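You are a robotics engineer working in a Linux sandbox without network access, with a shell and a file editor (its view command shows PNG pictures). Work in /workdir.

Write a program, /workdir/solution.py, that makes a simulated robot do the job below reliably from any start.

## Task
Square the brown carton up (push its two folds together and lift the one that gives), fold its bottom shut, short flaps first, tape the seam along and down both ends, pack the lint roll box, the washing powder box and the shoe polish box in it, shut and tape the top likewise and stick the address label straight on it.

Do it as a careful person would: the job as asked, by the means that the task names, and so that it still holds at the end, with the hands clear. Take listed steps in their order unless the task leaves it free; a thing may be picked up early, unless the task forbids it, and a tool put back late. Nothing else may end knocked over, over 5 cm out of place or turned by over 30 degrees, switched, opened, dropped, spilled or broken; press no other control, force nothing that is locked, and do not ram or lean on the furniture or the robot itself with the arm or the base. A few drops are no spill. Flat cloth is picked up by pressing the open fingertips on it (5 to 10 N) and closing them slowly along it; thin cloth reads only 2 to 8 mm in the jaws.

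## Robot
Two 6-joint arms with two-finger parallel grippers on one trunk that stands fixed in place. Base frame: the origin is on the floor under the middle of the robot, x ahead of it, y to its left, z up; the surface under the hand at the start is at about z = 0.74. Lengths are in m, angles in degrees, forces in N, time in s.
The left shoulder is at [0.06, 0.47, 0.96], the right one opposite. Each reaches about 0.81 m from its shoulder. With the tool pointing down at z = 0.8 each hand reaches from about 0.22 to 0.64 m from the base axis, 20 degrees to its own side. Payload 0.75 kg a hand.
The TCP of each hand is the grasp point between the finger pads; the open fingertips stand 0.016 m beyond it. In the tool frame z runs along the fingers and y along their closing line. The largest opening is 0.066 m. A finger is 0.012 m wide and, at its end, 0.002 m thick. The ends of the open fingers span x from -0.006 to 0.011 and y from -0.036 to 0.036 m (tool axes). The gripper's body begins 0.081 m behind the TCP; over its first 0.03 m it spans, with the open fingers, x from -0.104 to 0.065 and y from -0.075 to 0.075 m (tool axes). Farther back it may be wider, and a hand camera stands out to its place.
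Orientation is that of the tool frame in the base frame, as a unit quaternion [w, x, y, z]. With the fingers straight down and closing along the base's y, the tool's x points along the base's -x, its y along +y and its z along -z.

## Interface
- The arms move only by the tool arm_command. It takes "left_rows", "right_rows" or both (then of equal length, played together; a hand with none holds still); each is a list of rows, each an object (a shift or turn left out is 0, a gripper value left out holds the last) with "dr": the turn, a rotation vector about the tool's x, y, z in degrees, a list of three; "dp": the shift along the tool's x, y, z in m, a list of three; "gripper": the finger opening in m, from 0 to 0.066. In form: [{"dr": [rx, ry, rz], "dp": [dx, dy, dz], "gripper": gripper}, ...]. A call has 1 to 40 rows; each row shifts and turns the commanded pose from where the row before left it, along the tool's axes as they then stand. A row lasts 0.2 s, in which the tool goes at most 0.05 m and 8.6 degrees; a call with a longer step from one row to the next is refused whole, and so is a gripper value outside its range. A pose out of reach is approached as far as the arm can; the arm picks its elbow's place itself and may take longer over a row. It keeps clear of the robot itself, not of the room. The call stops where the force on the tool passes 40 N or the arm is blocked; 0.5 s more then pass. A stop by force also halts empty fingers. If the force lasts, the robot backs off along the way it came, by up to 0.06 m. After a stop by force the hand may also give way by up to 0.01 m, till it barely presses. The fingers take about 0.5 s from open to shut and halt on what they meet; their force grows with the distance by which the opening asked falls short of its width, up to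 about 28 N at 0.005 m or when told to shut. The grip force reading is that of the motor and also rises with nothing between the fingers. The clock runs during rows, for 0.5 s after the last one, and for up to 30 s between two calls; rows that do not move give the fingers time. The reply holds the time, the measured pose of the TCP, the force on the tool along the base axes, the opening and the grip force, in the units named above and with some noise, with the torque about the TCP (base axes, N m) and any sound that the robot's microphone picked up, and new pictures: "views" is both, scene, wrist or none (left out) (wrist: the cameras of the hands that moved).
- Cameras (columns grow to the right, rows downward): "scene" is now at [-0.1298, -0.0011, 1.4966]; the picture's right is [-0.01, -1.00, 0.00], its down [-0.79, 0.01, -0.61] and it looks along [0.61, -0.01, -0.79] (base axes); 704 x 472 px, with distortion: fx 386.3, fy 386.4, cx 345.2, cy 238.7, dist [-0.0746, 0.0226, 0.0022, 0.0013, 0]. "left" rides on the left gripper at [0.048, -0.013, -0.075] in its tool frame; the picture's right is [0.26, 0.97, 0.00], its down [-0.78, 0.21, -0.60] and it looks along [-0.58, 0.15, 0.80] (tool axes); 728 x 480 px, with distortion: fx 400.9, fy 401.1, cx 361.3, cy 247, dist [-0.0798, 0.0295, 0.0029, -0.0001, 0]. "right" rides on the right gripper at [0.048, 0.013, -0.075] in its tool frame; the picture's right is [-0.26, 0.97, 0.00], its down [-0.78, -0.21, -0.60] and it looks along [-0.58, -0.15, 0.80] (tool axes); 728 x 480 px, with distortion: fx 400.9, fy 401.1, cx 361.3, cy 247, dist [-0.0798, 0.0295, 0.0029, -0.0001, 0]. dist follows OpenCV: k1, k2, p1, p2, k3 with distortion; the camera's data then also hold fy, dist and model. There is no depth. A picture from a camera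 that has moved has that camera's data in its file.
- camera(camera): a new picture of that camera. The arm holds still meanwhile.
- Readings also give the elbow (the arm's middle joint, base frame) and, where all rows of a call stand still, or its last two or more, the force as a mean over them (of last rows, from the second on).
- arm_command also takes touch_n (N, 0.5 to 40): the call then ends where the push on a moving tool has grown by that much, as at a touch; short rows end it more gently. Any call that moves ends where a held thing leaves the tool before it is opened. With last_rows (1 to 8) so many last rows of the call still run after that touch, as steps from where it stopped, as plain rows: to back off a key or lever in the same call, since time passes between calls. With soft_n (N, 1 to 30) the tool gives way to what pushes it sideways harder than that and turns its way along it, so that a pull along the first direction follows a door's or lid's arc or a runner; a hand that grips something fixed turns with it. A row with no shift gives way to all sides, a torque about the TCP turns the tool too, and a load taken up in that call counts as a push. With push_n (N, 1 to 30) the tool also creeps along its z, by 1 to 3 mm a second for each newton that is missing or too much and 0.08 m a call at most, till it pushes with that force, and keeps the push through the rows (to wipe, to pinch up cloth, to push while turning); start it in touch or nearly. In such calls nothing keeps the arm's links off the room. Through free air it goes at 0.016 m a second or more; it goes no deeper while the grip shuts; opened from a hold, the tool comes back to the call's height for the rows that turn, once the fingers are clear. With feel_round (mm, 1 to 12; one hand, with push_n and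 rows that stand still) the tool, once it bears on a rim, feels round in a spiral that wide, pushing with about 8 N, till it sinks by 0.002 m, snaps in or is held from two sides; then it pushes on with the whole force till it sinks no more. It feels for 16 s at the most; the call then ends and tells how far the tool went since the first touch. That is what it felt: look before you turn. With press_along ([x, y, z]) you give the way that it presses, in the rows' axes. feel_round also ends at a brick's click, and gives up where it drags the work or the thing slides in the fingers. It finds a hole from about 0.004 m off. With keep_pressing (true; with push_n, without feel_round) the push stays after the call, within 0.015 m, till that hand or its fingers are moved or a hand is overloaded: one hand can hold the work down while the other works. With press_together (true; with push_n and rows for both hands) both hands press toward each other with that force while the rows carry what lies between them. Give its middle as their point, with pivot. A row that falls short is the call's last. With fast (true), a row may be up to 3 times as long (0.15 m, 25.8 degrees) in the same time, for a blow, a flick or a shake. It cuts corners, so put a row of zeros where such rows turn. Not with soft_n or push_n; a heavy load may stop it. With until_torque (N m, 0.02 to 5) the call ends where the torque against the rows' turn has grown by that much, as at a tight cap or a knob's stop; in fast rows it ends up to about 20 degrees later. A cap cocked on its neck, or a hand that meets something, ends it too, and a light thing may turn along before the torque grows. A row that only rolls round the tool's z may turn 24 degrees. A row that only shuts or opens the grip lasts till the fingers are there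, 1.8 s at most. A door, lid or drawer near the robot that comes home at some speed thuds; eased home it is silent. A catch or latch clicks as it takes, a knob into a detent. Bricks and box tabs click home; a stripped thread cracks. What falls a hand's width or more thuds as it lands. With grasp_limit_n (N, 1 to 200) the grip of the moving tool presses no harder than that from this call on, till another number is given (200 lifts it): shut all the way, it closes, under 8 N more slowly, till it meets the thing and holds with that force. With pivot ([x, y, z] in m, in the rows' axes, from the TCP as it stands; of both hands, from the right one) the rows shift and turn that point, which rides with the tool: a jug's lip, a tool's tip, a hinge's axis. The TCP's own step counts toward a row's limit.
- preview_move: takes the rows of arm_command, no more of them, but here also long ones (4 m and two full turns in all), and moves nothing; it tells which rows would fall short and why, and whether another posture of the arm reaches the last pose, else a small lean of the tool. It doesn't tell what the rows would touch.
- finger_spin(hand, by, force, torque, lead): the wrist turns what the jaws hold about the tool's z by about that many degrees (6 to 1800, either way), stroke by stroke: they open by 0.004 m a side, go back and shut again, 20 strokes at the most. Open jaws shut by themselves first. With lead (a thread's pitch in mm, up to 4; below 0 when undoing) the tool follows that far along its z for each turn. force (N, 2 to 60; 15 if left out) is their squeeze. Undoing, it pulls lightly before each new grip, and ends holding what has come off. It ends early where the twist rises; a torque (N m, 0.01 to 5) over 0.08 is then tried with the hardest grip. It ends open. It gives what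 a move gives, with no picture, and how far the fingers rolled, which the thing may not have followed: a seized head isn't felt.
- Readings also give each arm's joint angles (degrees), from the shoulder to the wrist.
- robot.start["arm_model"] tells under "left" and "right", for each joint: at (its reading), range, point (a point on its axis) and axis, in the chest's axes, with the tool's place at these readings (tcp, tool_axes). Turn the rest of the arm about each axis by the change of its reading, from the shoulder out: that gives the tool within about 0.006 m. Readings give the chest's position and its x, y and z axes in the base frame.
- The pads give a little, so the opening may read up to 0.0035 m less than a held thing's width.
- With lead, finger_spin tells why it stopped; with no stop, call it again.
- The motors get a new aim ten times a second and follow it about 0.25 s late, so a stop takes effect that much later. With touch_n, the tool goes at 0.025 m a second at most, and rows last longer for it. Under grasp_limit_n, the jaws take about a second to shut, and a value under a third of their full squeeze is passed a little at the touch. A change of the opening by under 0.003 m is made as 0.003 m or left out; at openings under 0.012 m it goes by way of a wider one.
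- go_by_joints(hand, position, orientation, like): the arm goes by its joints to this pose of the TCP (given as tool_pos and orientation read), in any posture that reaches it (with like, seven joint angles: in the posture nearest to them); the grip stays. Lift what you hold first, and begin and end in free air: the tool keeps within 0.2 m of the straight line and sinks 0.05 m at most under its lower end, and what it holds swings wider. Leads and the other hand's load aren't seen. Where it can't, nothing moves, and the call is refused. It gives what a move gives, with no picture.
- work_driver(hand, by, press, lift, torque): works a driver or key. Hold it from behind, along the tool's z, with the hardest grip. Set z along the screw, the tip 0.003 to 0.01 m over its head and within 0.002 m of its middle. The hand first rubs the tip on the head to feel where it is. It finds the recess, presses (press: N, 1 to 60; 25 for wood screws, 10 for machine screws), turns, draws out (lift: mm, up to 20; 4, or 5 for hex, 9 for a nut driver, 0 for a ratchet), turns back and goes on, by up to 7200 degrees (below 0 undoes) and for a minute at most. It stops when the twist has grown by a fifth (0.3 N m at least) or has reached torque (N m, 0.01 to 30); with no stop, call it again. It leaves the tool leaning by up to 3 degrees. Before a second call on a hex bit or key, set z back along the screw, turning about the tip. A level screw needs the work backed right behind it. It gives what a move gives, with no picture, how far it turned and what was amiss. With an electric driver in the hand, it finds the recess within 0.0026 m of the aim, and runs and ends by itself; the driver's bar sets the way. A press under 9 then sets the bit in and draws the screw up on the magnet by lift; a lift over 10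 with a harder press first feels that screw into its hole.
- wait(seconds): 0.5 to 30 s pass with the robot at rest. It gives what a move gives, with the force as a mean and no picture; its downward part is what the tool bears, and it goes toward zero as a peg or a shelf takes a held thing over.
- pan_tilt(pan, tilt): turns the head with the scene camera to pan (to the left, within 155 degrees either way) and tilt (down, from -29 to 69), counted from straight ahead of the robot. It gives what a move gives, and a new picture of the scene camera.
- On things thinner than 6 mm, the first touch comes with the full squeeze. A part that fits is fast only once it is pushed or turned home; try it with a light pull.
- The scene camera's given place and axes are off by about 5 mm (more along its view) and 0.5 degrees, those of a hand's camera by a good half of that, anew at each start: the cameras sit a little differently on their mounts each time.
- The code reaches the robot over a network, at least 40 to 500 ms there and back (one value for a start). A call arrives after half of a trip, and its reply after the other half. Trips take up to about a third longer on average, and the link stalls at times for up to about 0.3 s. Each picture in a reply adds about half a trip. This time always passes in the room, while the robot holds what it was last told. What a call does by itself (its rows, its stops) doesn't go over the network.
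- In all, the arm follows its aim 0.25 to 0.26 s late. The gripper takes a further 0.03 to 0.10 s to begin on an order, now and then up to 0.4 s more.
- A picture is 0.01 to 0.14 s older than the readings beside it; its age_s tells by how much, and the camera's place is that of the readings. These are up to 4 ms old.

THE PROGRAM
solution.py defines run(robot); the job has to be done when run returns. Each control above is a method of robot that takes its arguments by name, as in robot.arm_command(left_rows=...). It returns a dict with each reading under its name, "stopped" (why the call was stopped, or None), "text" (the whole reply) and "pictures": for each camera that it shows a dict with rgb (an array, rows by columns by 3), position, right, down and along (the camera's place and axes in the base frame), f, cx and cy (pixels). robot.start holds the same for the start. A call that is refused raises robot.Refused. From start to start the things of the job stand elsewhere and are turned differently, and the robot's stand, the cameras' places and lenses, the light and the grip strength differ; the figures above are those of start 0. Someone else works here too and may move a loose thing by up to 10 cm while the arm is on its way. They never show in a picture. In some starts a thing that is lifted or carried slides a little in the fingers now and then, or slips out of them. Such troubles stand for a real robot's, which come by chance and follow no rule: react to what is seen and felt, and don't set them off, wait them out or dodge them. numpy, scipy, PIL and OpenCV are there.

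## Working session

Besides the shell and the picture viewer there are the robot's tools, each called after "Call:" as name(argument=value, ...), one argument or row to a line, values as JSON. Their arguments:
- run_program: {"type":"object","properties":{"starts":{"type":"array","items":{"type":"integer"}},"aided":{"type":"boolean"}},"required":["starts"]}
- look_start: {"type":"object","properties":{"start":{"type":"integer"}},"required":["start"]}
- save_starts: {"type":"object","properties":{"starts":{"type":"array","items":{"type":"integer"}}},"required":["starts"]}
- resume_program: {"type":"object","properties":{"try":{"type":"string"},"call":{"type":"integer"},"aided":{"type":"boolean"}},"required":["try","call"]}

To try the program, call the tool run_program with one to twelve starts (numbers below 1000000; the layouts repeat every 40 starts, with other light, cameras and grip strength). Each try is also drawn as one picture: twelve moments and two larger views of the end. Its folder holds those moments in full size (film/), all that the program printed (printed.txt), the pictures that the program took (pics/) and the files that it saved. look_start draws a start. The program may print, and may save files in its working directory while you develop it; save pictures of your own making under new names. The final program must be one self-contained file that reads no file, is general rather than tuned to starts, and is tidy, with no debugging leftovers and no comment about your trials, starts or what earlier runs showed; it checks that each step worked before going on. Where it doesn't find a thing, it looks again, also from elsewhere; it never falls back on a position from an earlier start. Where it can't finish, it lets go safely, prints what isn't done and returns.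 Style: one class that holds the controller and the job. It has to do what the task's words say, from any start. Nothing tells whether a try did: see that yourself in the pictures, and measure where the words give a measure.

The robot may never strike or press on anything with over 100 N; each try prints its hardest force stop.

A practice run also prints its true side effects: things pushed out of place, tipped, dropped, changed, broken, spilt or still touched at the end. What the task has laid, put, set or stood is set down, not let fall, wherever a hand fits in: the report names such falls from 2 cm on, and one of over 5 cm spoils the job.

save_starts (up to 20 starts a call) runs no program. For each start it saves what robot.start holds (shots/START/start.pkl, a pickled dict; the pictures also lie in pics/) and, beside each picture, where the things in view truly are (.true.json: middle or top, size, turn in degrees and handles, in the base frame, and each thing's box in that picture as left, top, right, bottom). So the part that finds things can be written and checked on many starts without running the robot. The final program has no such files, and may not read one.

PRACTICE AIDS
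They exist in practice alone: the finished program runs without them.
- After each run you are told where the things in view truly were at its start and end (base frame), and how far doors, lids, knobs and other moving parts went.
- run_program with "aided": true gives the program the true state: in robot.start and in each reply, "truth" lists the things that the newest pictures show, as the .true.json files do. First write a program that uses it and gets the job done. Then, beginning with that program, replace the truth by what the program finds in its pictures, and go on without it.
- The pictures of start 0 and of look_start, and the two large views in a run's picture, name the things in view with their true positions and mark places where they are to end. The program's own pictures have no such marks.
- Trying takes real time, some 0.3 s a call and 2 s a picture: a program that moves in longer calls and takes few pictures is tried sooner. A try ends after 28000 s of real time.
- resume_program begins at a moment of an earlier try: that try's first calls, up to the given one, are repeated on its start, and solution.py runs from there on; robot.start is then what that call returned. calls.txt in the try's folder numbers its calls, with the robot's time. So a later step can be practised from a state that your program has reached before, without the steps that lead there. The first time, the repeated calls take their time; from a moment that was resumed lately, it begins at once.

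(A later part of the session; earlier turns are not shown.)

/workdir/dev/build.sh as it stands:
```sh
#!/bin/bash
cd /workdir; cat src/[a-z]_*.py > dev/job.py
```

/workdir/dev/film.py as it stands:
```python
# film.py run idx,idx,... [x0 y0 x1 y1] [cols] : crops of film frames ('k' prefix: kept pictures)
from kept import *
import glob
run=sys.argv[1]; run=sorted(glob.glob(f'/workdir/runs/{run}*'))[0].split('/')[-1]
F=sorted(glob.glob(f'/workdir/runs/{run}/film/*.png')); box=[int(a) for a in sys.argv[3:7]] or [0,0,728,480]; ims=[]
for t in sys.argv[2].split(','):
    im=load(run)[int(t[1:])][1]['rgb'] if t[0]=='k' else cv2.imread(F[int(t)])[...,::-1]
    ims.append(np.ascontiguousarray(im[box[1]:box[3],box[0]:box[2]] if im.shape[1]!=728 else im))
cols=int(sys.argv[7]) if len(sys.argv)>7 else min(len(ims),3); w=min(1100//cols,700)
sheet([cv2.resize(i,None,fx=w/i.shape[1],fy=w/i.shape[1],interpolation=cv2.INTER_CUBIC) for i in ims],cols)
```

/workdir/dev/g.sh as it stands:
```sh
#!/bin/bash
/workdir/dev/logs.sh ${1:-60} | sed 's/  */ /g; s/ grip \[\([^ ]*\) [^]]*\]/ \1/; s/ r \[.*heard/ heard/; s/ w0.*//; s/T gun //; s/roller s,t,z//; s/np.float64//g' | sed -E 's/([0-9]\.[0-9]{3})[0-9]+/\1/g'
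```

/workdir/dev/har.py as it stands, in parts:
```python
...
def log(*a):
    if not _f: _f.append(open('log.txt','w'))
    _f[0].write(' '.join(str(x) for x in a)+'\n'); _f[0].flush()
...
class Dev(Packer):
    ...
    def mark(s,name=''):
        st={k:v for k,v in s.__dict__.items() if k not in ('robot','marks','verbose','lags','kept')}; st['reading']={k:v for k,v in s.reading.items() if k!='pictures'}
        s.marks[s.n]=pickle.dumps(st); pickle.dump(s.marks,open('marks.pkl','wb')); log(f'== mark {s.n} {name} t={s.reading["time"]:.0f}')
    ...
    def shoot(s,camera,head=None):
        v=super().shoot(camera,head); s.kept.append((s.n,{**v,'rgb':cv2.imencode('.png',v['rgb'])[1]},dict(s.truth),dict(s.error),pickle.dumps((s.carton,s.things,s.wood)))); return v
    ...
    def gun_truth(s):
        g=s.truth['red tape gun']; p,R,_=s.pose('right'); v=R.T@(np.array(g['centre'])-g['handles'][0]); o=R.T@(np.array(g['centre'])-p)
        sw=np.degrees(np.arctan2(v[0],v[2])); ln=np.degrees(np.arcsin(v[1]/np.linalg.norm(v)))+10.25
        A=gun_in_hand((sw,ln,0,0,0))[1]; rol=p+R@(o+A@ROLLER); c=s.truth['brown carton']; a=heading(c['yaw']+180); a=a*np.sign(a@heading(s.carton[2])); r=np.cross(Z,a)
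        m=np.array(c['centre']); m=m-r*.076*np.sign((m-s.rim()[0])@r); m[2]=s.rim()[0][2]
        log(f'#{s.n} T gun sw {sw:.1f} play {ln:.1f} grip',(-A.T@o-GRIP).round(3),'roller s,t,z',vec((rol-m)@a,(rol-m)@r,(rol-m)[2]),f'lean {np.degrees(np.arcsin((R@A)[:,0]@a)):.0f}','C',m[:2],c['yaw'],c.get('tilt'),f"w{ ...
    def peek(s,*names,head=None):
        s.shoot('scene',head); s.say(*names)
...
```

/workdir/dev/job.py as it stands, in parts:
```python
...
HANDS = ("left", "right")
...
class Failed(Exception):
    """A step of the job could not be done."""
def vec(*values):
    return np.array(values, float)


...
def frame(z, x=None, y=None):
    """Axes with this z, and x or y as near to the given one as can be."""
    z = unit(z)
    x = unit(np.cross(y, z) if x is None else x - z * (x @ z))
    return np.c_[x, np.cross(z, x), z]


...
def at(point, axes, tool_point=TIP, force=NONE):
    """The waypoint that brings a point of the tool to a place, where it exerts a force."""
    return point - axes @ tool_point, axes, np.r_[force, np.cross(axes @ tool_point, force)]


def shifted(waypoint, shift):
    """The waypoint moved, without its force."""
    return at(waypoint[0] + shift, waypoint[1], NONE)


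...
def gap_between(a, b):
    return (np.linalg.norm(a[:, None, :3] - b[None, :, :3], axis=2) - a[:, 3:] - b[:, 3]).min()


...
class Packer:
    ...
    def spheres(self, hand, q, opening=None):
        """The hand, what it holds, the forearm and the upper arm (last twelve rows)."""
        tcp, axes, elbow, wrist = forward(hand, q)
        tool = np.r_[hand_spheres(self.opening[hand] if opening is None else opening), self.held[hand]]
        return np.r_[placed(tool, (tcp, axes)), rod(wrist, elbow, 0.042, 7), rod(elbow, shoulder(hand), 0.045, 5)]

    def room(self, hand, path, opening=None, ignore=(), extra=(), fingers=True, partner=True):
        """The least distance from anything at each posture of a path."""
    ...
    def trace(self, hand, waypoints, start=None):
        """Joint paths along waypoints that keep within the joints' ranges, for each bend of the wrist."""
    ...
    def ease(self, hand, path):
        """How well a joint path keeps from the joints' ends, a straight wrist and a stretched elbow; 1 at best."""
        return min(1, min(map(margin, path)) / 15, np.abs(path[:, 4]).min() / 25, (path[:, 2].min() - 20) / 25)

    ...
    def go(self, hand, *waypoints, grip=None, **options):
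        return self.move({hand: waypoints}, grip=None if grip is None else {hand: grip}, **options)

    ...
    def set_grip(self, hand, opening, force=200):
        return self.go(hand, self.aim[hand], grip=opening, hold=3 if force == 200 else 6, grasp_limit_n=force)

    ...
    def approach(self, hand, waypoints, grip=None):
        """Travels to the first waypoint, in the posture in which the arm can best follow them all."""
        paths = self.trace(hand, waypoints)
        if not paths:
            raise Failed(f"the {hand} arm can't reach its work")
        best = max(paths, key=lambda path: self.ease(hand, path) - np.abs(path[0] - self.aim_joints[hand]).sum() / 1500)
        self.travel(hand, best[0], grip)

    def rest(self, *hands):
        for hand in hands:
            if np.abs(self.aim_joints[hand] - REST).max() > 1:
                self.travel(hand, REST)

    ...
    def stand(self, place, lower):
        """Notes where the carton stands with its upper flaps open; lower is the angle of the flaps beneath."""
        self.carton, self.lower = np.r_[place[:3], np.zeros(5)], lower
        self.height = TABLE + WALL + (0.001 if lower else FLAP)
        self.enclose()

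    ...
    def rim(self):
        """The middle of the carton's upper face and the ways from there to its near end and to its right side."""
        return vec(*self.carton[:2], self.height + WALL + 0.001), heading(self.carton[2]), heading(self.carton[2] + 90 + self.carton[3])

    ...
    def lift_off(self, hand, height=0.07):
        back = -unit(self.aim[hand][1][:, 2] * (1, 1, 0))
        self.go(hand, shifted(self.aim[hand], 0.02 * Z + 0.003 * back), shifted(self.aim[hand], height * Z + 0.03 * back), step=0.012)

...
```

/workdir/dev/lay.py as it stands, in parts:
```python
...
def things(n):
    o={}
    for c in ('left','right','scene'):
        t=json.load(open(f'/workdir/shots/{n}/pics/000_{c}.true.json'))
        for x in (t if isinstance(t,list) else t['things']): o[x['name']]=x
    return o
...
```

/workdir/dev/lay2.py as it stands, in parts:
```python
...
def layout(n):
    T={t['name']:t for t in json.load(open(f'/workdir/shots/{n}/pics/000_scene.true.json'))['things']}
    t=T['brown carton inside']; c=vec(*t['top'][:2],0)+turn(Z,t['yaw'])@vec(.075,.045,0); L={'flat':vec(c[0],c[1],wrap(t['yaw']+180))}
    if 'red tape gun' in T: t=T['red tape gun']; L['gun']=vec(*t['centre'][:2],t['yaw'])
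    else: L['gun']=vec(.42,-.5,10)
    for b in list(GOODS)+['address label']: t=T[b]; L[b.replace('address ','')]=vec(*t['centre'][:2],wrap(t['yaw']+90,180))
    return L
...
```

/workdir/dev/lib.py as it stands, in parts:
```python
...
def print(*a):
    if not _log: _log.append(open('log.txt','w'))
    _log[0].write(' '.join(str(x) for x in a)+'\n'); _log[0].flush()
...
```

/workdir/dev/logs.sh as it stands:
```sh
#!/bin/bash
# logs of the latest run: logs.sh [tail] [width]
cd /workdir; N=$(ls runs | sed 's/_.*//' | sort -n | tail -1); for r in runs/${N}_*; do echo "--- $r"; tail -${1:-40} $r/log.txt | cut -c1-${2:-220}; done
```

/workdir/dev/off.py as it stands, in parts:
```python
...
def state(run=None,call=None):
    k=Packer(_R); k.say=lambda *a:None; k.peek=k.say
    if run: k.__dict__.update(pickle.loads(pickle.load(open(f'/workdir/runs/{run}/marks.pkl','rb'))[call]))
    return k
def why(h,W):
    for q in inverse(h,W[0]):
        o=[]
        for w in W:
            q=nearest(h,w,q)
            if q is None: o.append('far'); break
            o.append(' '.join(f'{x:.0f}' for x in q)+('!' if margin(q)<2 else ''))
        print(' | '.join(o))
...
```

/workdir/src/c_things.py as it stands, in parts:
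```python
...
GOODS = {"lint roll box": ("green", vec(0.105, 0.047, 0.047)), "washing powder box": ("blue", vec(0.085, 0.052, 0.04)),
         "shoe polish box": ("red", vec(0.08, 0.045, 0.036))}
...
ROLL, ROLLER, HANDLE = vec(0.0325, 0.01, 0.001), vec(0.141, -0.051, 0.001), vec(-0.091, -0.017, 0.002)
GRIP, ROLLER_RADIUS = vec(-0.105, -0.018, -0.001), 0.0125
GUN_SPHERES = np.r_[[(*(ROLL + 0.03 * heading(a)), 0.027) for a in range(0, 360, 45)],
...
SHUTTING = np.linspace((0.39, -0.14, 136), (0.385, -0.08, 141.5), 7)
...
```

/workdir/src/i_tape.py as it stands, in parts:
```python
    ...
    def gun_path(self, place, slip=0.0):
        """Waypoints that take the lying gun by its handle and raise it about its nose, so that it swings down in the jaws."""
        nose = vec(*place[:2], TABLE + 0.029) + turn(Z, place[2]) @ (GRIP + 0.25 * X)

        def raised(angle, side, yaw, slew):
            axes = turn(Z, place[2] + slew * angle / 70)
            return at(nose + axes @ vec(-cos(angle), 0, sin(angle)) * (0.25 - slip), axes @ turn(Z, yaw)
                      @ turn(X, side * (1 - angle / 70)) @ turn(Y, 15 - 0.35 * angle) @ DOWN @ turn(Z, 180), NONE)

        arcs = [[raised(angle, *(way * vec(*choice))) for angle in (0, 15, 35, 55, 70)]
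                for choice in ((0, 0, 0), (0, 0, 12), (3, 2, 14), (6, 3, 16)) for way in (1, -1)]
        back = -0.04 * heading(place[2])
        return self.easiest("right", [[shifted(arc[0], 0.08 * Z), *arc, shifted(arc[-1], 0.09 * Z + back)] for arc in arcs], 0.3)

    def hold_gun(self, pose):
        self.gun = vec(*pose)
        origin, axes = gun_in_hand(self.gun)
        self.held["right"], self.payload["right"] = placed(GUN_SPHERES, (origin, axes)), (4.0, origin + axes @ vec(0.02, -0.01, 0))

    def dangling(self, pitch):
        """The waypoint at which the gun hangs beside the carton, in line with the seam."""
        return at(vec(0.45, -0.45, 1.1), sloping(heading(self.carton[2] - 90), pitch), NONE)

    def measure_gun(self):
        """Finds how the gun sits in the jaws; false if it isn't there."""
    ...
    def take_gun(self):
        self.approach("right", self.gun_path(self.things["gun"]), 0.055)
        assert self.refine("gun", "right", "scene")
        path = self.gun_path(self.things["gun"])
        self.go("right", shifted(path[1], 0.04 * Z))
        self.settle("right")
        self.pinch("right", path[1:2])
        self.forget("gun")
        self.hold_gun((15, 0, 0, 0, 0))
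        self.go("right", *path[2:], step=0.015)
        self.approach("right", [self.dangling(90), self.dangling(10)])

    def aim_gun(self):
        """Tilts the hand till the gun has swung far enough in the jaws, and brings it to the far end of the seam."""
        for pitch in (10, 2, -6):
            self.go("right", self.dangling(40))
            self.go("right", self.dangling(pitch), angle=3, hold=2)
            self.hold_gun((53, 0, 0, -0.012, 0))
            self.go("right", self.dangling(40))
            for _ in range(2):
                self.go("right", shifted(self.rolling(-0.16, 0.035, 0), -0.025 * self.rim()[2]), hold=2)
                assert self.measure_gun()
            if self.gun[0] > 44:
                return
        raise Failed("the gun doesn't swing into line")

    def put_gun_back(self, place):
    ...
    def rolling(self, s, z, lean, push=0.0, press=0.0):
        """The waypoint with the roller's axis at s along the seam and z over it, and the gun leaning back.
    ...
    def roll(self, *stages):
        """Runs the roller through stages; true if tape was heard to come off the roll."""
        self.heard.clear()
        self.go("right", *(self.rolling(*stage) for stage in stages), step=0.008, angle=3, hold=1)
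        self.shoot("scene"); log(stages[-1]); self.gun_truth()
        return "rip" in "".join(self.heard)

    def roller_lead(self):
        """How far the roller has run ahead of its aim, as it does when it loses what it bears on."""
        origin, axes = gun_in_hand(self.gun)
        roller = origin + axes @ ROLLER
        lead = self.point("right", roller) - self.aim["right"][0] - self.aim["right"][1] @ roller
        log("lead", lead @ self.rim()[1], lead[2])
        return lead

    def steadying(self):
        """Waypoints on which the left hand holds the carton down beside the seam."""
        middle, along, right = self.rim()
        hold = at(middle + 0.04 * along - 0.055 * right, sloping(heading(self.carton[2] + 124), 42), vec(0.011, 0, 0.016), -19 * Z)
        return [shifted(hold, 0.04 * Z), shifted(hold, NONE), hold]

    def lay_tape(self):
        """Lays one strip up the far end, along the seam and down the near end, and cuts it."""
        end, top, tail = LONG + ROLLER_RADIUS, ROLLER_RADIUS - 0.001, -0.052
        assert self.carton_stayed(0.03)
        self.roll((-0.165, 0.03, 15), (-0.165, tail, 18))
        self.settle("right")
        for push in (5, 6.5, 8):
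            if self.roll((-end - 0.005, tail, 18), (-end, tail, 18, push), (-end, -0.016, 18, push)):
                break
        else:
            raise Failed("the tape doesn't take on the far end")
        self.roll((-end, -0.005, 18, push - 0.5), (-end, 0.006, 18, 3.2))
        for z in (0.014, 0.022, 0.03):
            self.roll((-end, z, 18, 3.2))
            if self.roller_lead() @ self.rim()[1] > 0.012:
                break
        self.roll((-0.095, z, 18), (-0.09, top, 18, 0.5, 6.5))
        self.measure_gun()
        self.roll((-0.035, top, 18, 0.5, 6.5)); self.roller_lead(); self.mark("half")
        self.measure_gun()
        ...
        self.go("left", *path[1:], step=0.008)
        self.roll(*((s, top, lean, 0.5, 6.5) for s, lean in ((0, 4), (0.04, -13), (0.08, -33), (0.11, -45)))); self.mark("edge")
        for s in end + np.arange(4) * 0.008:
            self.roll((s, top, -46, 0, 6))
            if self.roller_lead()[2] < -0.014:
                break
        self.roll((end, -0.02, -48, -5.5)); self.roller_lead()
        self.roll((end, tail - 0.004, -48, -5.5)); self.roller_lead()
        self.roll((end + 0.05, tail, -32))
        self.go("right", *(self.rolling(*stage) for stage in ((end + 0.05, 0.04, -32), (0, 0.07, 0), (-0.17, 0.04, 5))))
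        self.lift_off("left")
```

Call:
resume_program(
  try="104_start0",
  call=273,
  aided=true,
)

```text
start 0: the program ran to its end; ended at 560 s after 54 calls; force stops 0; side effects: none; picture: runs/106_start0/film.png
truly, at the start (base frame, m): brown carton middle [0.405, 0.005, 0.742], turned -90.0 degrees; lint roll box middle [0.595, 0.079, 0.763], turned 138.0 degrees; brown carton inside top [0.36, 0.005, 0.818], turned -90.0 degrees; washing powder box middle [0.629, -0.098, 0.76], turned 10.0 degrees; shoe polish box middle [0.6, -0.205, 0.758], turned -177.0 degrees; address label middle [0.55, 0.22, 0.815], turned -90.0 degrees; brown carton back bottom flap middle [0.316, -0.145, 0.751], turned to 0.0 degrees (shut 90.0, open 0.0); brown carton back wall middle [0.405, -0.145, 0.751], turned to 178.0 degrees (shut 90.0, open 0.0); brown carton left bottom flap middle [0.32, 0.04, 0.748], turned to 0.0 degrees (shut 90.0, open 0.0); brown carton front bottom flap middle [0.316, 0.005, 0.742], turned to 0.0 degrees (shut 90.0, open 0.0); brown carton back top flap middle [0.494, -0.145, 0.751], turned to 0.0 degrees (shut 90.0, open 0.0); brown carton left wall middle [0.405, 0.04, 0.748], turned to 2.0 degrees (shut 90.0, open 0.0); brown carton left top flap middle [0.49, 0.04, 0.748], turned to 0.0 degrees (shut 90.0, open 0.0); brown carton front top flap middle [0.494, 0.005, 0.742], turned to 0.0 degrees (shut 90.0, open 0.0); label feeder middle [0.576, 0.22, 0.777], turned -90.0 degrees; red tape gun middle [0.444, -0.403, 0.769], turned 5.0 degrees
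truly, at the end (base frame, m): brown carton middle [0.349, -0.219, 0.866], turned -41.0 degrees; lint roll box middle [0.595, 0.079, 0.763], turned 138.0 degrees; brown carton inside top [0.4, -0.161, 0.911], turned -41.0 degrees; washing powder box middle [0.629, -0.098, 0.76], turned 10.0 degrees; shoe polish box middle [0.6, -0.205, 0.758], turned -177.0 degrees; address label middle [0.55, 0.22, 0.815], turned -90.0 degrees; red tape gun middle [0.431, -0.417, 0.769], turned 2.0 degrees; twin castor middle [0.555, 0.482, 0.784], turned -90.0 degrees; twin castor middle [0.555, 0.558, 0.784], turned -90.0 degrees; brown carton front bottom flap middle [0.374, -0.19, 0.917], turned to 90.3 degrees (shut 90.0, open 0.0); twin castor middle [0.635, 0.482, 0.784], turned -90.0 degrees; twin castor middle [0.635, 0.558, 0.784], turned -90.0 degrees; castor block middle [0.595, 0.53, 0.753], turned -90.0 degrees; brown carton back bottom flap middle [0.426, -0.132, 0.917], turned to 90.3 degrees (shut 90.0, open 0.0); brown carton front top flap middle [0.35, -0.218, 0.778], turned to 2.1 degrees (shut 90.0, open 0.0); brown carton left bottom flap middle [0.344, -0.113, 0.913], turned to 90.0 degrees (shut 90.0, open 0.0)
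truly, parts that move: brown carton back bottom flap turns from 90 (shut) to 0 (open) degrees: 0 at the start, 0 to 90.3 on the way, 90.3 at the end; brown carton back wall turns from 90 (shut) to 0 (open) degrees: 178 at the start, 90.4 to 178 on the way, 90.4 at the end; brown carton left bottom flap turns from 90 (shut) to 0 (open) degrees: 0 at the start, 0 to 90 on the way, 90 at the end; brown carton front bottom flap turns from 90 (shut) to 0 (open) degrees: 0 at the start, 0 to 90.3 on the way, 90.3 at the end; brown carton back top flap turns from 90 (shut) to 0 (open) degrees: 0 at the start, 0 to 0.2 on the way, 0.2 at the end; brown carton left wall turns from 90 (shut) to 0 (open) degrees: 2 at the start, 2 to 89.6 on the way, 89.6 at the end; brown carton left top flap turns from 90 (shut) to 0 (open) degrees: 0 at the start, 0 to 0 on the way, 0 at the end; brown carton front top flap turns from 90 (shut) to 0 (open) degrees: 0 at the start, 0 to 3.7 on the way, 2.1 at the end
```

```bash
cd /workdir && dev/g.sh; python dev/film.py 106 k-2,k-1 200 100 620 400 2
```

```text
--- runs/106_start0
stayed [ 0.394 -0.154 136.922 1.7 93.165 88.89 96.955 89.894] 0.237
#274 T KB=90 carton:[0.34, -0.213, 0.866] y-43 t90 fB=90 fT=4 lB=90 lw=90 rB=98
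(-0.165, -0.052, 18)
#276 sw 48.1 play 0.5 -0.013  [-0.17 -0.005 -0.051] lean 18 C [ 0.392 -0.157] -43.0 90
#277 heard: rip
(-0.126, -0.016, 18, 5)
#278 sw 47.9 play -7.7 -0.013  [-0.126 -0.005 -0.014] lean 18 C [ 0.392 -0.156] -43.0 90
(-0.126, 0.006, 18, 3.2)
#280 sw 46.3 play -3.1 -0.013  [-0.101 -0.015 0.019] lean 23 C [ 0.392 -0.156] -43.0 90
(-0.126, 0.014, 18, 3.2)
#282 sw 46.3 play -3.0 -0.013  [-0.1 -0.015 0.026] lean 23 C [ 0.392 -0.156] -43.0 90
lead 0.025 0.009
#283 heard: rip
(-0.09, 0.011, 18, 0.5, 6.5)
#284 sw 46.6 play 1.3 -0.013  [-0.09 -0.009 0.012] lean 20 C [ 0.392 -0.156] -43.0 90
gun [47.312 -0.419 0.235 -0.018 -0. ] 0.387
#286 sw 46.2 play 0.9 -0.013  [-0.091 -0.01 0.012] lean 20 C [ 0.392 -0.156] -43.0 90
#287 heard: rip
(-0.035, 0.011, 18, 0.5, 6.5)
#288 sw 46.9 play 0.9 -0.013  [-0.039 0. 0.011] lean 19 C [ 0.392 -0.156] -43.0 90
lead -0.004 -0.007
== mark 288 half t=476
gun [46.717 0.224 0.348 -0.018 -0.003] 0.369
#290 sw 46.9 play 0.9 -0.013  [-0.039 0. 0.011] lean 19 C [ 0.392 -0.156] -43.0 90
#297 heard: rip, rip, rip, rip, rip, rip
#298 heard: rip, rip
(0.11, 0.011, -45, 0.5, 6.5)
#299 sw 46.7 play 1.0 -0.018  [0.123 0. 0.001] lean -42 C [ 0.393 -0.155] -43.0 90
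== mark 299 edge t=501
((0.126), 0.011, -46, 0, 6)
#301 sw 47.2 play 1.4 -0.018  [0.135 0.003 0.001] lean -43 C [ 0.393 -0.155] -43.0 90
lead 0.015 -0.018
(0.126, -0.02, -48, -5.5)
#303 sw 49.6 play 7.2 -0.017  [0.117 0.004 0.005] lean -50 C [ 0.393 -0.155] -43.0 90
lead -0.001 0.017
(0.126, -0.055, -48, -5.5)
#305 sw 51.2 play 2.0 -0.016  [0.116 0.003 0.006] lean -59 C [ 0.399 -0.162] -41.0 90
lead 0.003 0.038
(0.176, -0.052, -32)
#307 sw 50.7 play 2.1 -0.013  [ 0.181 0.005 -0.045] lean -32 C [ 0.399 -0.162] -41.0 90
#308 heard: snap
== mark 309 laid t=519
#313 T KB=90 carton:[0.349, -0.219, 0.866] y-41 t90 fB=90 fT=2 lB=90 lw=90 rB=98
#313 sw 13.4 play 0.1 -0.019  [-0.323 0.116 -0.048] lean -20 C [ 0.399 -0.162] -41.0 90
#315 T KB=90 carton:[0.349, -0.219, 0.866] y-41 t90 fB=90 fT=2 gun:[0.43, -0.414, 0.772] y2 t5 lB=90 lw=90 rB=98
#327 T KB=90 carton:[0.349, -0.219, 0.866] y-41 t90 fB=90 fT=2 gun:[0.431, -0.417, 0.769] y2 t0 lB=90 lw=90 rB=98
== mark 327 back t=560
```

```bash
cd /workdir && python - <<'E'
s=open('src/i_tape.py').read()
a=s.index("        self.roll((-end, -0.005, 18, push - 0.5)"); b=s.index("        self.roll((end + 0.05, tail, -32))")
s=s[:a]+'''        self.roll((-end, -0.008, 18, push - 1))
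        for z in (0.006, 0.014, 0.022, 0.03):
            self.roll((-end, z, 18, 3.2))
            if self.roller_lead() @ self.rim()[1] > 0.015:
                break
        self.roll((-0.1, z + 0.006, 18), (-0.094, top, 18, 0.5, 8))
        self.measure_gun()
        self.roll((-0.035, top, 18, 0.5, 8.5)); self.roller_lead(); self.mark("half")
        self.measure_gun()
        self.lift_off("left", 0.04)
        path = self.steadying()
        self.approach("left", path, 0)
        self.go("left", *path[1:], step=0.008)
        self.roll((0, top, 4, 0.5, 8.5), (0.04, top, -13, 0.5, 8), (0.08, top, -33, 0.5, 7), (0.105, top, -45, 0.5, 6.5)); self.mark("edge")
        for s in end + np.arange(-1, 4) * 0.008:
            self.roll((s, top, -46, 0, 6))
            if self.roller_lead()[2] < -0.013:
                break
        self.roll((s + 0.012, -0.008, -47), (s + 0.012, -0.026, -48))
        self.roll((end, -0.022, -48, -5.5)); self.roller_lead()
        self.roll((end, tail - 0.004, -48, -5.5)); self.roller_lead()
'''+s[b:]
open('src/i_tape.py','w').write(s)
E
dev/build.sh
```

```text
(no output)
```

Call:
resume_program(
  try="104_start0",
  call=273,
  aided=true,
)

```text
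start 0: the program ran to its end; ended at 562 s after 57 calls; force stops 0; side effects: none; picture: runs/107_start0/film.png
truly, at the start (base frame, m): brown carton middle [0.405, 0.005, 0.742], turned -90.0 degrees; lint roll box middle [0.595, 0.079, 0.763], turned 138.0 degrees; brown carton inside top [0.36, 0.005, 0.818], turned -90.0 degrees; washing powder box middle [0.629, -0.098, 0.76], turned 10.0 degrees; shoe polish box middle [0.6, -0.205, 0.758], turned -177.0 degrees; address label middle [0.55, 0.22, 0.815], turned -90.0 degrees; brown carton back bottom flap middle [0.316, -0.145, 0.751], turned to 0.0 degrees (shut 90.0, open 0.0); brown carton back wall middle [0.405, -0.145, 0.751], turned to 178.0 degrees (shut 90.0, open 0.0); brown carton left bottom flap middle [0.32, 0.04, 0.748], turned to 0.0 degrees (shut 90.0, open 0.0); brown carton front bottom flap middle [0.316, 0.005, 0.742], turned to 0.0 degrees (shut 90.0, open 0.0); brown carton back top flap middle [0.494, -0.145, 0.751], turned to 0.0 degrees (shut 90.0, open 0.0); brown carton left wall middle [0.405, 0.04, 0.748], turned to 2.0 degrees (shut 90.0, open 0.0); brown carton left top flap middle [0.49, 0.04, 0.748], turned to 0.0 degrees (shut 90.0, open 0.0); brown carton front top flap middle [0.494, 0.005, 0.742], turned to 0.0 degrees (shut 90.0, open 0.0); label feeder middle [0.576, 0.22, 0.777], turned -90.0 degrees; red tape gun middle [0.444, -0.403, 0.769], turned 5.0 degrees
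truly, at the end (base frame, m): brown carton middle [0.342, -0.21, 0.866], turned -43.0 degrees; lint roll box middle [0.595, 0.079, 0.763], turned 138.0 degrees; brown carton inside top [0.394, -0.154, 0.911], turned -43.0 degrees; washing powder box middle [0.629, -0.098, 0.76], turned 10.0 degrees; shoe polish box middle [0.6, -0.205, 0.758], turned -177.0 degrees; address label middle [0.55, 0.22, 0.815], turned -90.0 degrees; red tape gun middle [0.437, -0.416, 0.769], turned 3.0 degrees; twin castor middle [0.555, 0.482, 0.784], turned -90.0 degrees; twin castor middle [0.555, 0.558, 0.784], turned -90.0 degrees; brown carton front bottom flap middle [0.368, -0.182, 0.917], turned to 90.3 degrees (shut 90.0, open 0.0); twin castor middle [0.635, 0.482, 0.784], turned -90.0 degrees; twin castor middle [0.635, 0.558, 0.784], turned -90.0 degrees; castor block middle [0.595, 0.53, 0.753], turned -90.0 degrees; brown carton back bottom flap middle [0.421, -0.126, 0.917], turned to 90.3 degrees (shut 90.0, open 0.0); brown carton front top flap middle [0.342, -0.209, 0.778], turned to 1.1 degrees (shut 90.0, open 0.0)
truly, parts that move: brown carton back bottom flap turns from 90 (shut) to 0 (open) degrees: 0 at the start, 0 to 90.3 on the way, 90.3 at the end; brown carton back wall turns from 90 (shut) to 0 (open) degrees: 178 at the start, 90.4 to 178 on the way, 90.4 at the end; brown carton left bottom flap turns from 90 (shut) to 0 (open) degrees: 0 at the start, 0 to 90 on the way, 90 at the end; brown carton front bottom flap turns from 90 (shut) to 0 (open) degrees: 0 at the start, 0 to 90.3 on the way, 90.3 at the end; brown carton back top flap turns from 90 (shut) to 0 (open) degrees: 0 at the start, 0 to 2.1 on the way, 2.1 at the end; brown carton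 left wall turns from 90 (shut) to 0 (open) degrees: 2 at the start, 2 to 89.6 on the way, 89.6 at the end; brown carton left top flap turns from 90 (shut) to 0 (open) degrees: 0 at the start, 0 to 0 on the way, 0 at the end; brown carton front top flap turns from 90 (shut) to 0 (open) degrees: 0 at the start, 0 to 3.7 on the way, 1.1 at the end
```

```bash
cd /workdir && dev/g.sh; python dev/film.py 107 k-2,k-1 200 100 620 400 2
```

```text
--- runs/107_start0
stayed [ 0.394 -0.154 136.922 1.7 93.165 88.89 96.955 89.894] 0.237
#274 T KB=90 carton:[0.34, -0.213, 0.866] y-43 t90 fB=90 fT=4 lB=90 lw=90 rB=98
(-0.165, -0.052, 18)
#276 sw 48.2 play 0.7 -0.012  [-0.17 -0.005 -0.047] lean 18 C [ 0.392 -0.157] -43.0 90
#278 heard: rip
(-0.126, -0.016, 18, 5)
#279 sw 48.5 play -8.0 -0.013  [-0.126 -0.003 -0.016] lean 18 C [ 0.392 -0.156] -43.0 90
(-0.126, -0.008, 18, 4)
#281 sw 48.0 play -7.6 -0.013  [-0.125 -0.005 -0.011] lean 18 C [ 0.392 -0.156] -43.0 90
#282 heard: rip
(-0.126, 0.006, 18, 3.2)
#283 sw 45.8 play -4.0 -0.014  [-0.104 -0.017 0.013] lean 22 C [ 0.392 -0.156] -43.0 90
lead 0.025 0.007
(-0.094, 0.011, 18, 0.5, 8)
#285 sw 45.6 play 1.2 -0.013  [-0.096 -0.014 0.011] lean 20 C [ 0.392 -0.156] -43.0 90
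gun [45.994 -0.192 -0.601 -0.018 -0.001] 0.357
#287 sw 45.7 play 1.2 -0.013  [-0.096 -0.014 0.011] lean 20 C [ 0.392 -0.156] -43.0 90
#288 heard: rip, rip
(-0.035, 0.011, 18, 0.5, 8.5)
#289 sw 45.4 play 1.6 -0.013  [-0.037 0. 0.01 ] lean 20 C [ 0.392 -0.156] -43.0 90
lead -0.004 -0.008
== mark 289 half t=476
gun [45.213 0.854 0.371 -0.018 -0.003] 0.375
#291 sw 45.4 play 1.6 -0.013  [-0.037 0. 0.01 ] lean 20 C [ 0.392 -0.156] -43.0 90
#298 heard: rip, rip, rip, rip
#299 heard: rip
(0.105, 0.011, -45, 0.5, 6.5)
#300 sw 45.6 play -0.1 -0.019  [0.099 0. 0.01 ] lean -46 C [ 0.393 -0.155] -43.0 90
== mark 300 edge t=501
((0.118), 0.011, -46, 0, 6)
#302 sw 45.6 play 1.2 -0.018  [0.119 0.002 0.004] lean -45 C [ 0.393 -0.155] -43.0 90
lead 0.011 -0.017
((0.13), -0.026, -48)
#304 sw 45.1 play 2.1 -0.018  [ 0.126 -0.005 -0.021] lean -48 C [ 0.393 -0.155] -43.0 90
#305 heard: rip
(0.126, -0.022, -48, -5.5)
#306 sw 51.2 play 11.8 -0.019  [ 0.13 0.021 -0.028] lean -45 C [ 0.393 -0.155] -43.0 90
lead -0.003 -0.001
#307 heard: snap, rip
(0.126, -0.055, -48, -5.5)
#308 sw 51.6 play 12.6 -0.019  [ 0.13 0.024 -0.057] lean -45 C [ 0.394 -0.154] -43.0 90
lead -0.006 0.007
#309 heard: snap
(0.176, -0.052, -32)
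#310 sw 51.7 play 12.2 -0.016  [ 0.207 0.026 -0.067] lean -24 C [ 0.394 -0.154] -43.0 90
== mark 312 laid t=521
#316 T KB=90 carton:[0.342, -0.21, 0.866] y-43 t90 fB=90 lB=90 lw=90 rB=98
#316 sw 11.2 play -0.8 -0.024  [-0.332 0.104 -0.058] lean -18 C [ 0.394 -0.154] -43.0 90
#318 T KB=90 carton:[0.342, -0.21, 0.866] y-43 t90 fB=90 gun:[0.436, -0.414, 0.772] y2 t5 lB=90 lw=90 rB=98
#330 T KB=90 KT=2 carton:[0.342, -0.21, 0.866] y-43 t90 fB=90 gun:[0.437, -0.416, 0.769] y3 t0 lB=90 lw=90 rB=98
== mark 330 back t=562
```

View /workdir/tmp/m.png

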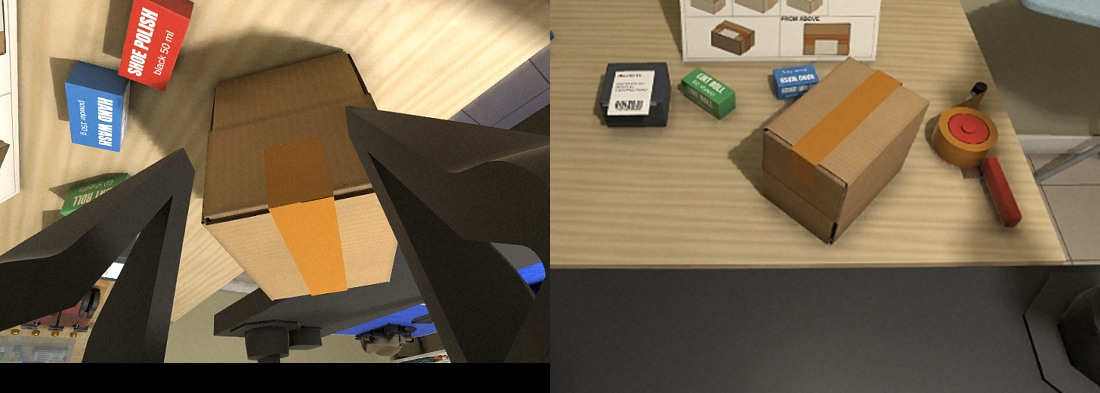

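```bash
cd /workdir && python - <<'E'
s=open('src/i_tape.py').read()
s=s.replace("(GRIP + 0.25 * X)","(GRIP + 0.215 * X)").replace("(0.25 - slip)","(0.215 - slip)").replace("angle / 70","angle / 56").replace("(0, 15, 35, 55, 70)","(0, 14, 28, 42, 56)").replace("0.09 * Z + back","0.12 * Z + back")
s=s.replace("for pitch in (10, 2, -6):","for pitch in (2, -10, -22):").replace("self.gun[0] > 44","self.gun[0] > 46").replace("self.dangling(10)]","self.dangling(-22)]")
a=s.index("        self.roll((s + 0.012, -0.008"); b=s.index("        self.roll((end + 0.05, tail, -32))")
s=s[:a]+'''        self.roll((s + 0.014, -0.008, -50), (s + 0.014, -0.024, -56))
        self.roll((end, -0.018, -56, -4.8)); self.roller_lead()
        self.roll((end, tail - 0.004, -56, -4.8)); self.roller_lead()
'''+s[b:]
s=s.replace("(5, 6.5, 8)","(4.8, 6.3, 7.8)")
open('src/i_tape.py','w').write(s)
s=open('src/c_things.py').read().replace("vec(-0.105, -0.018, -0.001)","vec(-0.07, -0.018, -0.001)"); open('src/c_things.py','w').write(s)
E
dev/build.sh; cat > tmp/a.py <<'E'
import sys; sys.path.insert(0,'/workdir/dev')
from off import *
from lay2 import layout
d=state('099_start0',296)
d.opening['left']=0
for sw,L in itertools.product((46,55,64),(-50,-56,-62)):
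  SEQ=((-.165,.03,15),(-.165,-.05,18),(-.04,.012,18,0),(0,.012,5,0),(.04,.012,-12,0),(.08,.012,-32,0),(.11,.012,-45,0),(.145,-.02,L,0),(.126,-.056,L,-4.8),(.176,-.05,-32),(.176,.04,-32))
  o=[]
  for pl in (SHUTTING[0],SHUTTING[-1]):
    for low in (0,90):
        d.stand(pl+(0.003,-.01,0),low); d.hold_gun((sw,0,0,-.014,0)); 
        p=max(d.trace('left',d.steadying()),key=lambda p:d.ease('left',p)); R=d.trace('right',[d.rolling(*x) for x in SEQ])
        if not R: o.append(None); continue
        R=R[0]; o.append((round(float(d.ease('right',R)),1),round(1000*min(gap_between(d.spheres('left',p[-1]),d.spheres('right',q)) for q in R)),round(1000*d.room('right',R,ignore=['carton',*GOODS],partner=False).min())))
  print(sw,L,o)
why('right',[d.dangling(p) for p in (90,40,2,-22)])
d=state('095_start0',219)
print([(n,layout(n)['gun']) for n in range(40) if not d.trace('right',d.gun_path(layout(n)['gun']))])
E
python tmp/a.py
```

```text
46 -50 [(1.0, 16, 61), (1.0, 16, 40), (0.9, 16, 40), (1.0, 16, 40)]
46 -56 [(1.0, 16, 43), (1.0, 16, 40), (0.9, 16, 21), (1.0, 16, 21)]
46 -62 [(1.0, 16, 27), (1.0, 16, 27), (0.9, 16, 3), (1.0, 16, 3)]
55 -50 [(1.0, 16, 61), (0.9, 16, 40), (1.0, 16, 43), (0.9, 16, 40)]
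55 -56 [(1.0, 16, 44), (0.9, 16, 40), (1.0, 16, 24), (0.9, 16, 24)]
55 -62 [(1.0, 16, 29), (0.9, 16, 29), (1.0, 16, 8), (0.9, 16, 8)]
64 -50 [(0.9, 16, 65), None, (0.9, 16, 50), (0.3, 16, 40)]
64 -56 [(0.9, 16, 49), None, (0.9, 16, 32), (0.3, 16, 32)]
64 -62 [(0.9, 16, 35), None, (0.9, 16, 17), (0.3, 16, 17)]
3 7 74 0 99 -49 | -19 -9 106 50 70 -83 | -27 -3 125 94 79 -122 | -24 8 130 115 97 -139
3 7 74 -180 -99 131! | -19 -9 106 -130 -70 97 | -27 -3 125 -86 -79 58 | -24 8 130 -65 -97 41
[]
```

```bash
cd /workdir && python - <<'E'
s=open('src/i_tape.py').read()
a=s.index("        for pitch in (2, -10"); b=s.index("        raise Failed(\"the gun doesn't swing")
s=s[:a]+'''        pitch = 2
        for _ in range(4):
            self.go("right", self.dangling(80), self.dangling(40))
            self.go("right", self.dangling(pitch), angle=3, hold=2)
            self.hold_gun((53, 0, 0, -0.012, 0))
            self.go("right", self.dangling(40), shifted(self.rolling(-0.16, 0.035, 0), -0.03 * self.rim()[2]), hold=2)
            assert self.measure_gun()
            if abs(self.gun[0] - 53) < 8:
                return
            pitch = np.clip(pitch + self.gun[0] - 53, -25, 35)
'''+s[b:]
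s=s.replace('''        self.roll((-0.165, 0.03, 15), (-0.165, tail, 18))
''','''        self.roll((-0.16, 0.03, 15))
        self.measure_gun()
        self.roll((-0.16, tail, 18))
''')
open('src/i_tape.py','w').write(s)
E
dev/build.sh; cat > solution.py <<'E'
import sys; sys.path.insert(0,'/workdir/dev')
from har import *
def f(d):
    home=d.things['gun'].copy(); d.take_gun(); d.aim_gun(); d.mark('ready'); d.lay_tape(); d.mark('laid'); d.put_gun_back(home); d.rest('left')
    m,a,r=d.rim(); d.approach('right',[at(m-.22*a+.05*Z,frame(-Z+.3*a,x=-a))]); d.shoot('right'); d.rest(*HANDS); d.peek('red tape gun',head=(0,55)); d.mark('back')
def run(robot): go(robot,f,('097_start0',249))
E
```

```text
(no output)
```

Call:
resume_program(
  try="097_start0",
  call=249,
  aided=true,
)

```text
start 0: the program ran to its end; ended at 499 s after 39 calls; force stops 0; side effects: post carton back bottom is still touched; post carton front bottom is still touched; post gun is still touched; picture: runs/108_start0/film.png
truly, at the start (base frame, m): brown carton middle [0.405, 0.005, 0.742], turned -90.0 degrees; lint roll box middle [0.595, 0.079, 0.763], turned 138.0 degrees; brown carton inside top [0.36, 0.005, 0.818], turned -90.0 degrees; washing powder box middle [0.629, -0.098, 0.76], turned 10.0 degrees; shoe polish box middle [0.6, -0.205, 0.758], turned -177.0 degrees; address label middle [0.55, 0.22, 0.815], turned -90.0 degrees; brown carton back bottom flap middle [0.316, -0.145, 0.751], turned to 0.0 degrees (shut 90.0, open 0.0); brown carton back wall middle [0.405, -0.145, 0.751], turned to 178.0 degrees (shut 90.0, open 0.0); brown carton left bottom flap middle [0.32, 0.04, 0.748], turned to 0.0 degrees (shut 90.0, open 0.0); brown carton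 front bottom flap middle [0.316, 0.005, 0.742], turned to 0.0 degrees (shut 90.0, open 0.0); brown carton back top flap middle [0.494, -0.145, 0.751], turned to 0.0 degrees (shut 90.0, open 0.0); brown carton left wall middle [0.405, 0.04, 0.748], turned to 2.0 degrees (shut 90.0, open 0.0); brown carton left top flap middle [0.49, 0.04, 0.748], turned to 0.0 degrees (shut 90.0, open 0.0); brown carton front top flap middle [0.494, 0.005, 0.742], turned to 0.0 degrees (shut 90.0, open 0.0); label feeder middle [0.576, 0.22, 0.777], turned -90.0 degrees; red tape gun middle [0.444, -0.403, 0.769], turned 5.0 degrees
truly, at the end (base frame, m): brown carton middle [0.34, -0.213, 0.866], turned -43.0 degrees; lint roll box middle [0.595, 0.079, 0.763], turned 138.0 degrees; brown carton inside top [0.392, -0.156, 0.911], turned -43.0 degrees; washing powder box middle [0.629, -0.098, 0.76], turned 10.0 degrees; address label middle [0.55, 0.22, 0.815], turned -90.0 degrees; brown carton left bottom flap middle [0.338, -0.107, 0.913], turned to 90.0 degrees (shut 90.0, open 0.0); brown carton left wall middle [0.311, -0.081, 0.866], turned to 89.5 degrees (shut 90.0, open 0.0); brown carton back bottom flap middle [0.419, -0.129, 0.917], turned to 90.3 degrees (shut 90.0, open 0.0); brown carton front bottom flap middle [0.366, -0.185, 0.917], turned to 90.3 degrees (shut 90.0, open 0.0); red tape gun middle [0.559, -0.301, 1.109], turned -128.0 degrees; brown carton back wall middle [0.445, -0.101, 0.866], turned to 90.5 degrees (shut 90.0, open 0.0); brown carton right bottom flap middle [0.447, -0.207, 0.908], turned to 97.8 degrees (shut 90.0, open 0.0); brown carton left top flap middle [0.311, -0.081, 0.781], turned to 0.0 degrees (shut 90.0, open 0.0); brown carton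 front top flap middle [0.342, -0.211, 0.778], turned to 3.6 degrees (shut 90.0, open 0.0); label feeder middle [0.576, 0.22, 0.777], turned -90.0 degrees
truly, parts that move: brown carton back bottom flap turns from 90 (shut) to 0 (open) degrees: 0 at the start, 0 to 90.3 on the way, 90.3 at the end; brown carton back wall turns from 90 (shut) to 0 (open) degrees: 178 at the start, 90.5 to 178 on the way, 90.5 at the end; brown carton left bottom flap turns from 90 (shut) to 0 (open) degrees: 0 at the start, 0 to 90 on the way, 90 at the end; brown carton front bottom flap turns from 90 (shut) to 0 (open) degrees: 0 at the start, 0 to 90.3 on the way, 90.3 at the end; brown carton back top flap turns from 90 (shut) to 0 (open) degrees: 0 at the start, 0 to 0 on the way, 0 at the end; brown carton left wall turns from 90 (shut) to 0 (open) degrees: 2 at the start, 2 to 89.5 on the way, 89.5 at the end; brown carton left top flap turns from 90 (shut) to 0 (open) degrees: 0 at the start, 0 to 0 on the way, 0 at the end; brown carton front top flap turns from 90 (shut) to 0 (open) degrees: 0 at the start, 0 to 3.8 on the way, 3.6 at the end
```

```bash
cd /workdir && dev/g.sh 70; python dev/film.py 108 k-2,k-1 200 100 620 400 2
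```

```text
--- runs/108_start0
refine gun [ 0.446 -0.403 4.76 ] [-0.003 -0.001 0.011] 0.432
pinch 0.022
gun [40.479 1.09 0.647 -0.015 -0.005] 0.355
#273 sw 39.3 play 0.3 -0.012  [-0.171 -0.086 0.041] lean -1 C [ 0.392 -0.157] -43.0 90
gun [72.767 -0.883 -0.904 -0.009 -0.002] 0.399
#278 sw 72.8 play 0.0 -0.008  [-0.174 0.034 0.053] lean -2 C [ 0.392 -0.157] -43.0 90
gun [35.769 0.536 0.565 -0.016 -0.006] 0.349
#283 sw 34.7 play 0.2 -0.014  [-0.172 -0.101 0.04 ] lean -1 C [ 0.392 -0.157] -43.0 90
gun [76.524 -3.275 0.848 -0.009 -0.002] 0.332
#288 sw 77.4 play 0.3 -0.009  [-0.174 0.05 0.059] lean -2 C [ 0.392 -0.157] -43.0 90
 ~^^^
 File "solution.py", line 4, in f
 home=d.things['gun'].copy(); d.take_gun(); d.aim_gun(); d.mark('ready'); d.lay_tape(); d.mark('laid'); d.put_gun_back(home); d.rest('left')
 ~~~~~~~~~^^
 File "/workdir/dev/job.py", line 1586, in aim_gun
 raise Failed("the gun doesn't swing into line")
job.Failed: the gun doesn't swing into line
```

View /workdir/tmp/m.png

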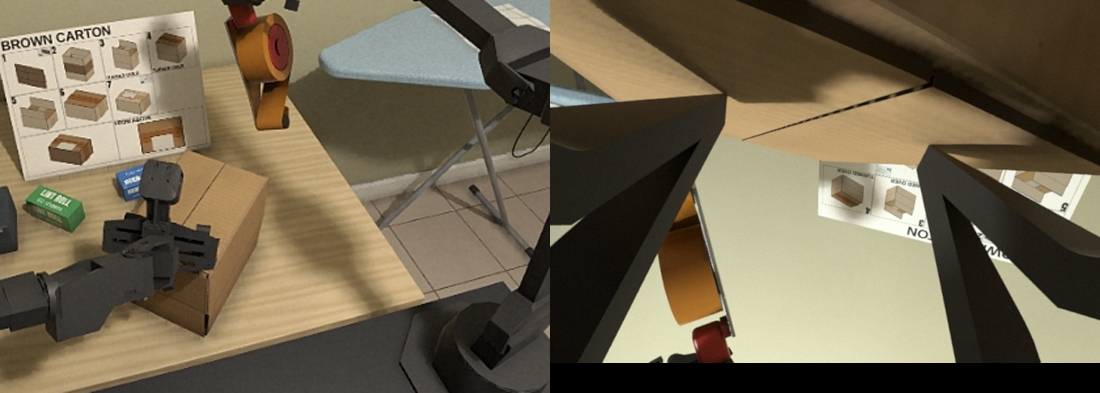

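```bash
cd /workdir && cat > solution.py <<'E'
import sys; sys.path.insert(0,'/workdir/dev')
from har import *
def f(d):
    d.take_gun(); d.mark('up')
    def T(p): d.go('right',d.dangling(p),angle=3,hold=2); d.shoot('scene',(-25,38)); log(p,d.reading['right_finger_force']); d.gun_truth()
    T(90); T(60); d.set_grip('right',0,16)
    for p in (20,10,0,30,40,50,60,70): T(p)
    T(0); T(30); d.set_grip('right',0)
    for p in (45,50,55,60,65,70,90): T(p)
def run(robot): go(robot,f,('097_start0',249))
E
```

```text
(no output)
```

Call:
resume_program(
  try="097_start0",
  call=249,
  aided=true,
)

```text
start 0: the program ran to its end; ended at 490 s after 55 calls; force stops 0; side effects: post carton back bottom is still touched; post carton front bottom is still touched; post gun is still touched; picture: runs/109_start0/film.png
truly, at the start (base frame, m): brown carton middle [0.405, 0.005, 0.742], turned -90.0 degrees; lint roll box middle [0.595, 0.079, 0.763], turned 138.0 degrees; brown carton inside top [0.36, 0.005, 0.818], turned -90.0 degrees; washing powder box middle [0.629, -0.098, 0.76], turned 10.0 degrees; shoe polish box middle [0.6, -0.205, 0.758], turned -177.0 degrees; address label middle [0.55, 0.22, 0.815], turned -90.0 degrees; brown carton back bottom flap middle [0.316, -0.145, 0.751], turned to 0.0 degrees (shut 90.0, open 0.0); brown carton back wall middle [0.405, -0.145, 0.751], turned to 178.0 degrees (shut 90.0, open 0.0); brown carton left bottom flap middle [0.32, 0.04, 0.748], turned to 0.0 degrees (shut 90.0, open 0.0); brown carton front bottom flap middle [0.316, 0.005, 0.742], turned to 0.0 degrees (shut 90.0, open 0.0); brown carton back top flap middle [0.494, -0.145, 0.751], turned to 0.0 degrees (shut 90.0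, open 0.0); brown carton left wall middle [0.405, 0.04, 0.748], turned to 2.0 degrees (shut 90.0, open 0.0); brown carton left top flap middle [0.49, 0.04, 0.748], turned to 0.0 degrees (shut 90.0, open 0.0); brown carton front top flap middle [0.494, 0.005, 0.742], turned to 0.0 degrees (shut 90.0, open 0.0); label feeder middle [0.576, 0.22, 0.777], turned -90.0 degrees; red tape gun middle [0.444, -0.403, 0.769], turned 5.0 degrees
truly, at the end (base frame, m): brown carton middle [0.34, -0.213, 0.866], turned -43.0 degrees; lint roll box middle [0.595, 0.079, 0.763], turned 138.0 degrees; brown carton inside top [0.392, -0.156, 0.911], turned -43.0 degrees; washing powder box middle [0.629, -0.098, 0.76], turned 10.0 degrees; address label middle [0.55, 0.22, 0.815], turned -90.0 degrees; brown carton left bottom flap middle [0.338, -0.107, 0.913], turned to 90.0 degrees (shut 90.0, open 0.0); brown carton left wall middle [0.311, -0.081, 0.866], turned to 89.5 degrees (shut 90.0, open 0.0); brown carton back bottom flap middle [0.419, -0.129, 0.917], turned to 90.3 degrees (shut 90.0, open 0.0); brown carton front bottom flap middle [0.366, -0.185, 0.917], turned to 90.3 degrees (shut 90.0, open 0.0); red tape gun middle [0.434, -0.502, 1.03], turned -133.0 degrees; brown carton back wall middle [0.445, -0.101, 0.866], turned to 90.5 degrees (shut 90.0, open 0.0); brown carton right bottom flap middle [0.447, -0.207, 0.908], turned to 97.8 degrees (shut 90.0, open 0.0); brown carton left top flap middle [0.311, -0.081, 0.781], turned to 0.0 degrees (shut 90.0, open 0.0); brown carton front top flap middle [0.342, -0.211, 0.778], turned to 3.6 degrees (shut 90.0, open 0.0); brown carton right wall middle [0.475, -0.233, 0.866], turned to 89.5 degrees (shut 90.0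, open 0.0); brown carton right top flap middle [0.475, -0.233, 0.782], turned to 0.0 degrees (shut 90.0, open 0.0)
truly, parts that move: brown carton back bottom flap turns from 90 (shut) to 0 (open) degrees: 0 at the start, 0 to 90.3 on the way, 90.3 at the end; brown carton back wall turns from 90 (shut) to 0 (open) degrees: 178 at the start, 90.5 to 178 on the way, 90.5 at the end; brown carton left bottom flap turns from 90 (shut) to 0 (open) degrees: 0 at the start, 0 to 90 on the way, 90 at the end; brown carton front bottom flap turns from 90 (shut) to 0 (open) degrees: 0 at the start, 0 to 90.3 on the way, 90.3 at the end; brown carton back top flap turns from 90 (shut) to 0 (open) degrees: 0 at the start, 0 to 0 on the way, 0 at the end; brown carton left wall turns from 90 (shut) to 0 (open) degrees: 2 at the start, 2 to 89.5 on the way, 89.5 at the end; brown carton left top flap turns from 90 (shut) to 0 (open) degrees: 0 at the start, 0 to 0 on the way, 0 at the end; brown carton front top flap turns from 90 (shut) to 0 (open) degrees: 0 at the start, 0 to 3.8 on the way, 3.6 at the end
```

```bash
cd /workdir && dev/g.sh 70 | sed 's/ \[.*//' | tr '\n' ';'
```

```text
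--- runs/109_start0;refine gun;pinch 0.023;== mark 264 up t=440;90 28.2;#266 sw 32.3 play 0.6 -0.013 ;60 28.3;#268 sw 32.7 play 0.4 -0.014 ;20 17.3;#271 sw 45.5 play -0.2 -0.014 ;10 16.9;#273 sw 47.2 play 0.1 -0.013 ;0 17.9;#275 sw 58.4 play -0.1 -0.013 ;30 17.3;#277 sw 58.9 play -0.2 -0.013 ;40 17.0;#279 sw 59.0 play -0.5 -0.013 ;50 17.1;#281 sw 58.5 play 0.4 -0.012 ;60 16.7;#283 sw 47.1 play 0.4 -0.014 ;70 17.9;#285 sw 37.3 play 0.6 -0.015 ;0 16.9;#287 sw 68.7 play 0.1 -0.012 ;30 17.4;#289 sw 69.0 play -0.3 -0.012 ;45 27.5;#292 sw 68.7 play 0.3 -0.011 ;50 27.5;#294 sw 68.8 play 0.3 -0.01 ;55 27.6;#296 sw 69.0 play -0.3 -0.011 ;60 27.7;#298 sw 68.7 play 0.2 -0.011 ;65 27.8;#300 sw 67.4 play 0.1 -0.011 ;70 27.9;#302 sw 63.3 play -0.3 -0.011 ;90 28.1;#304 sw 31.6 play -0.3 -0.016 ;
```

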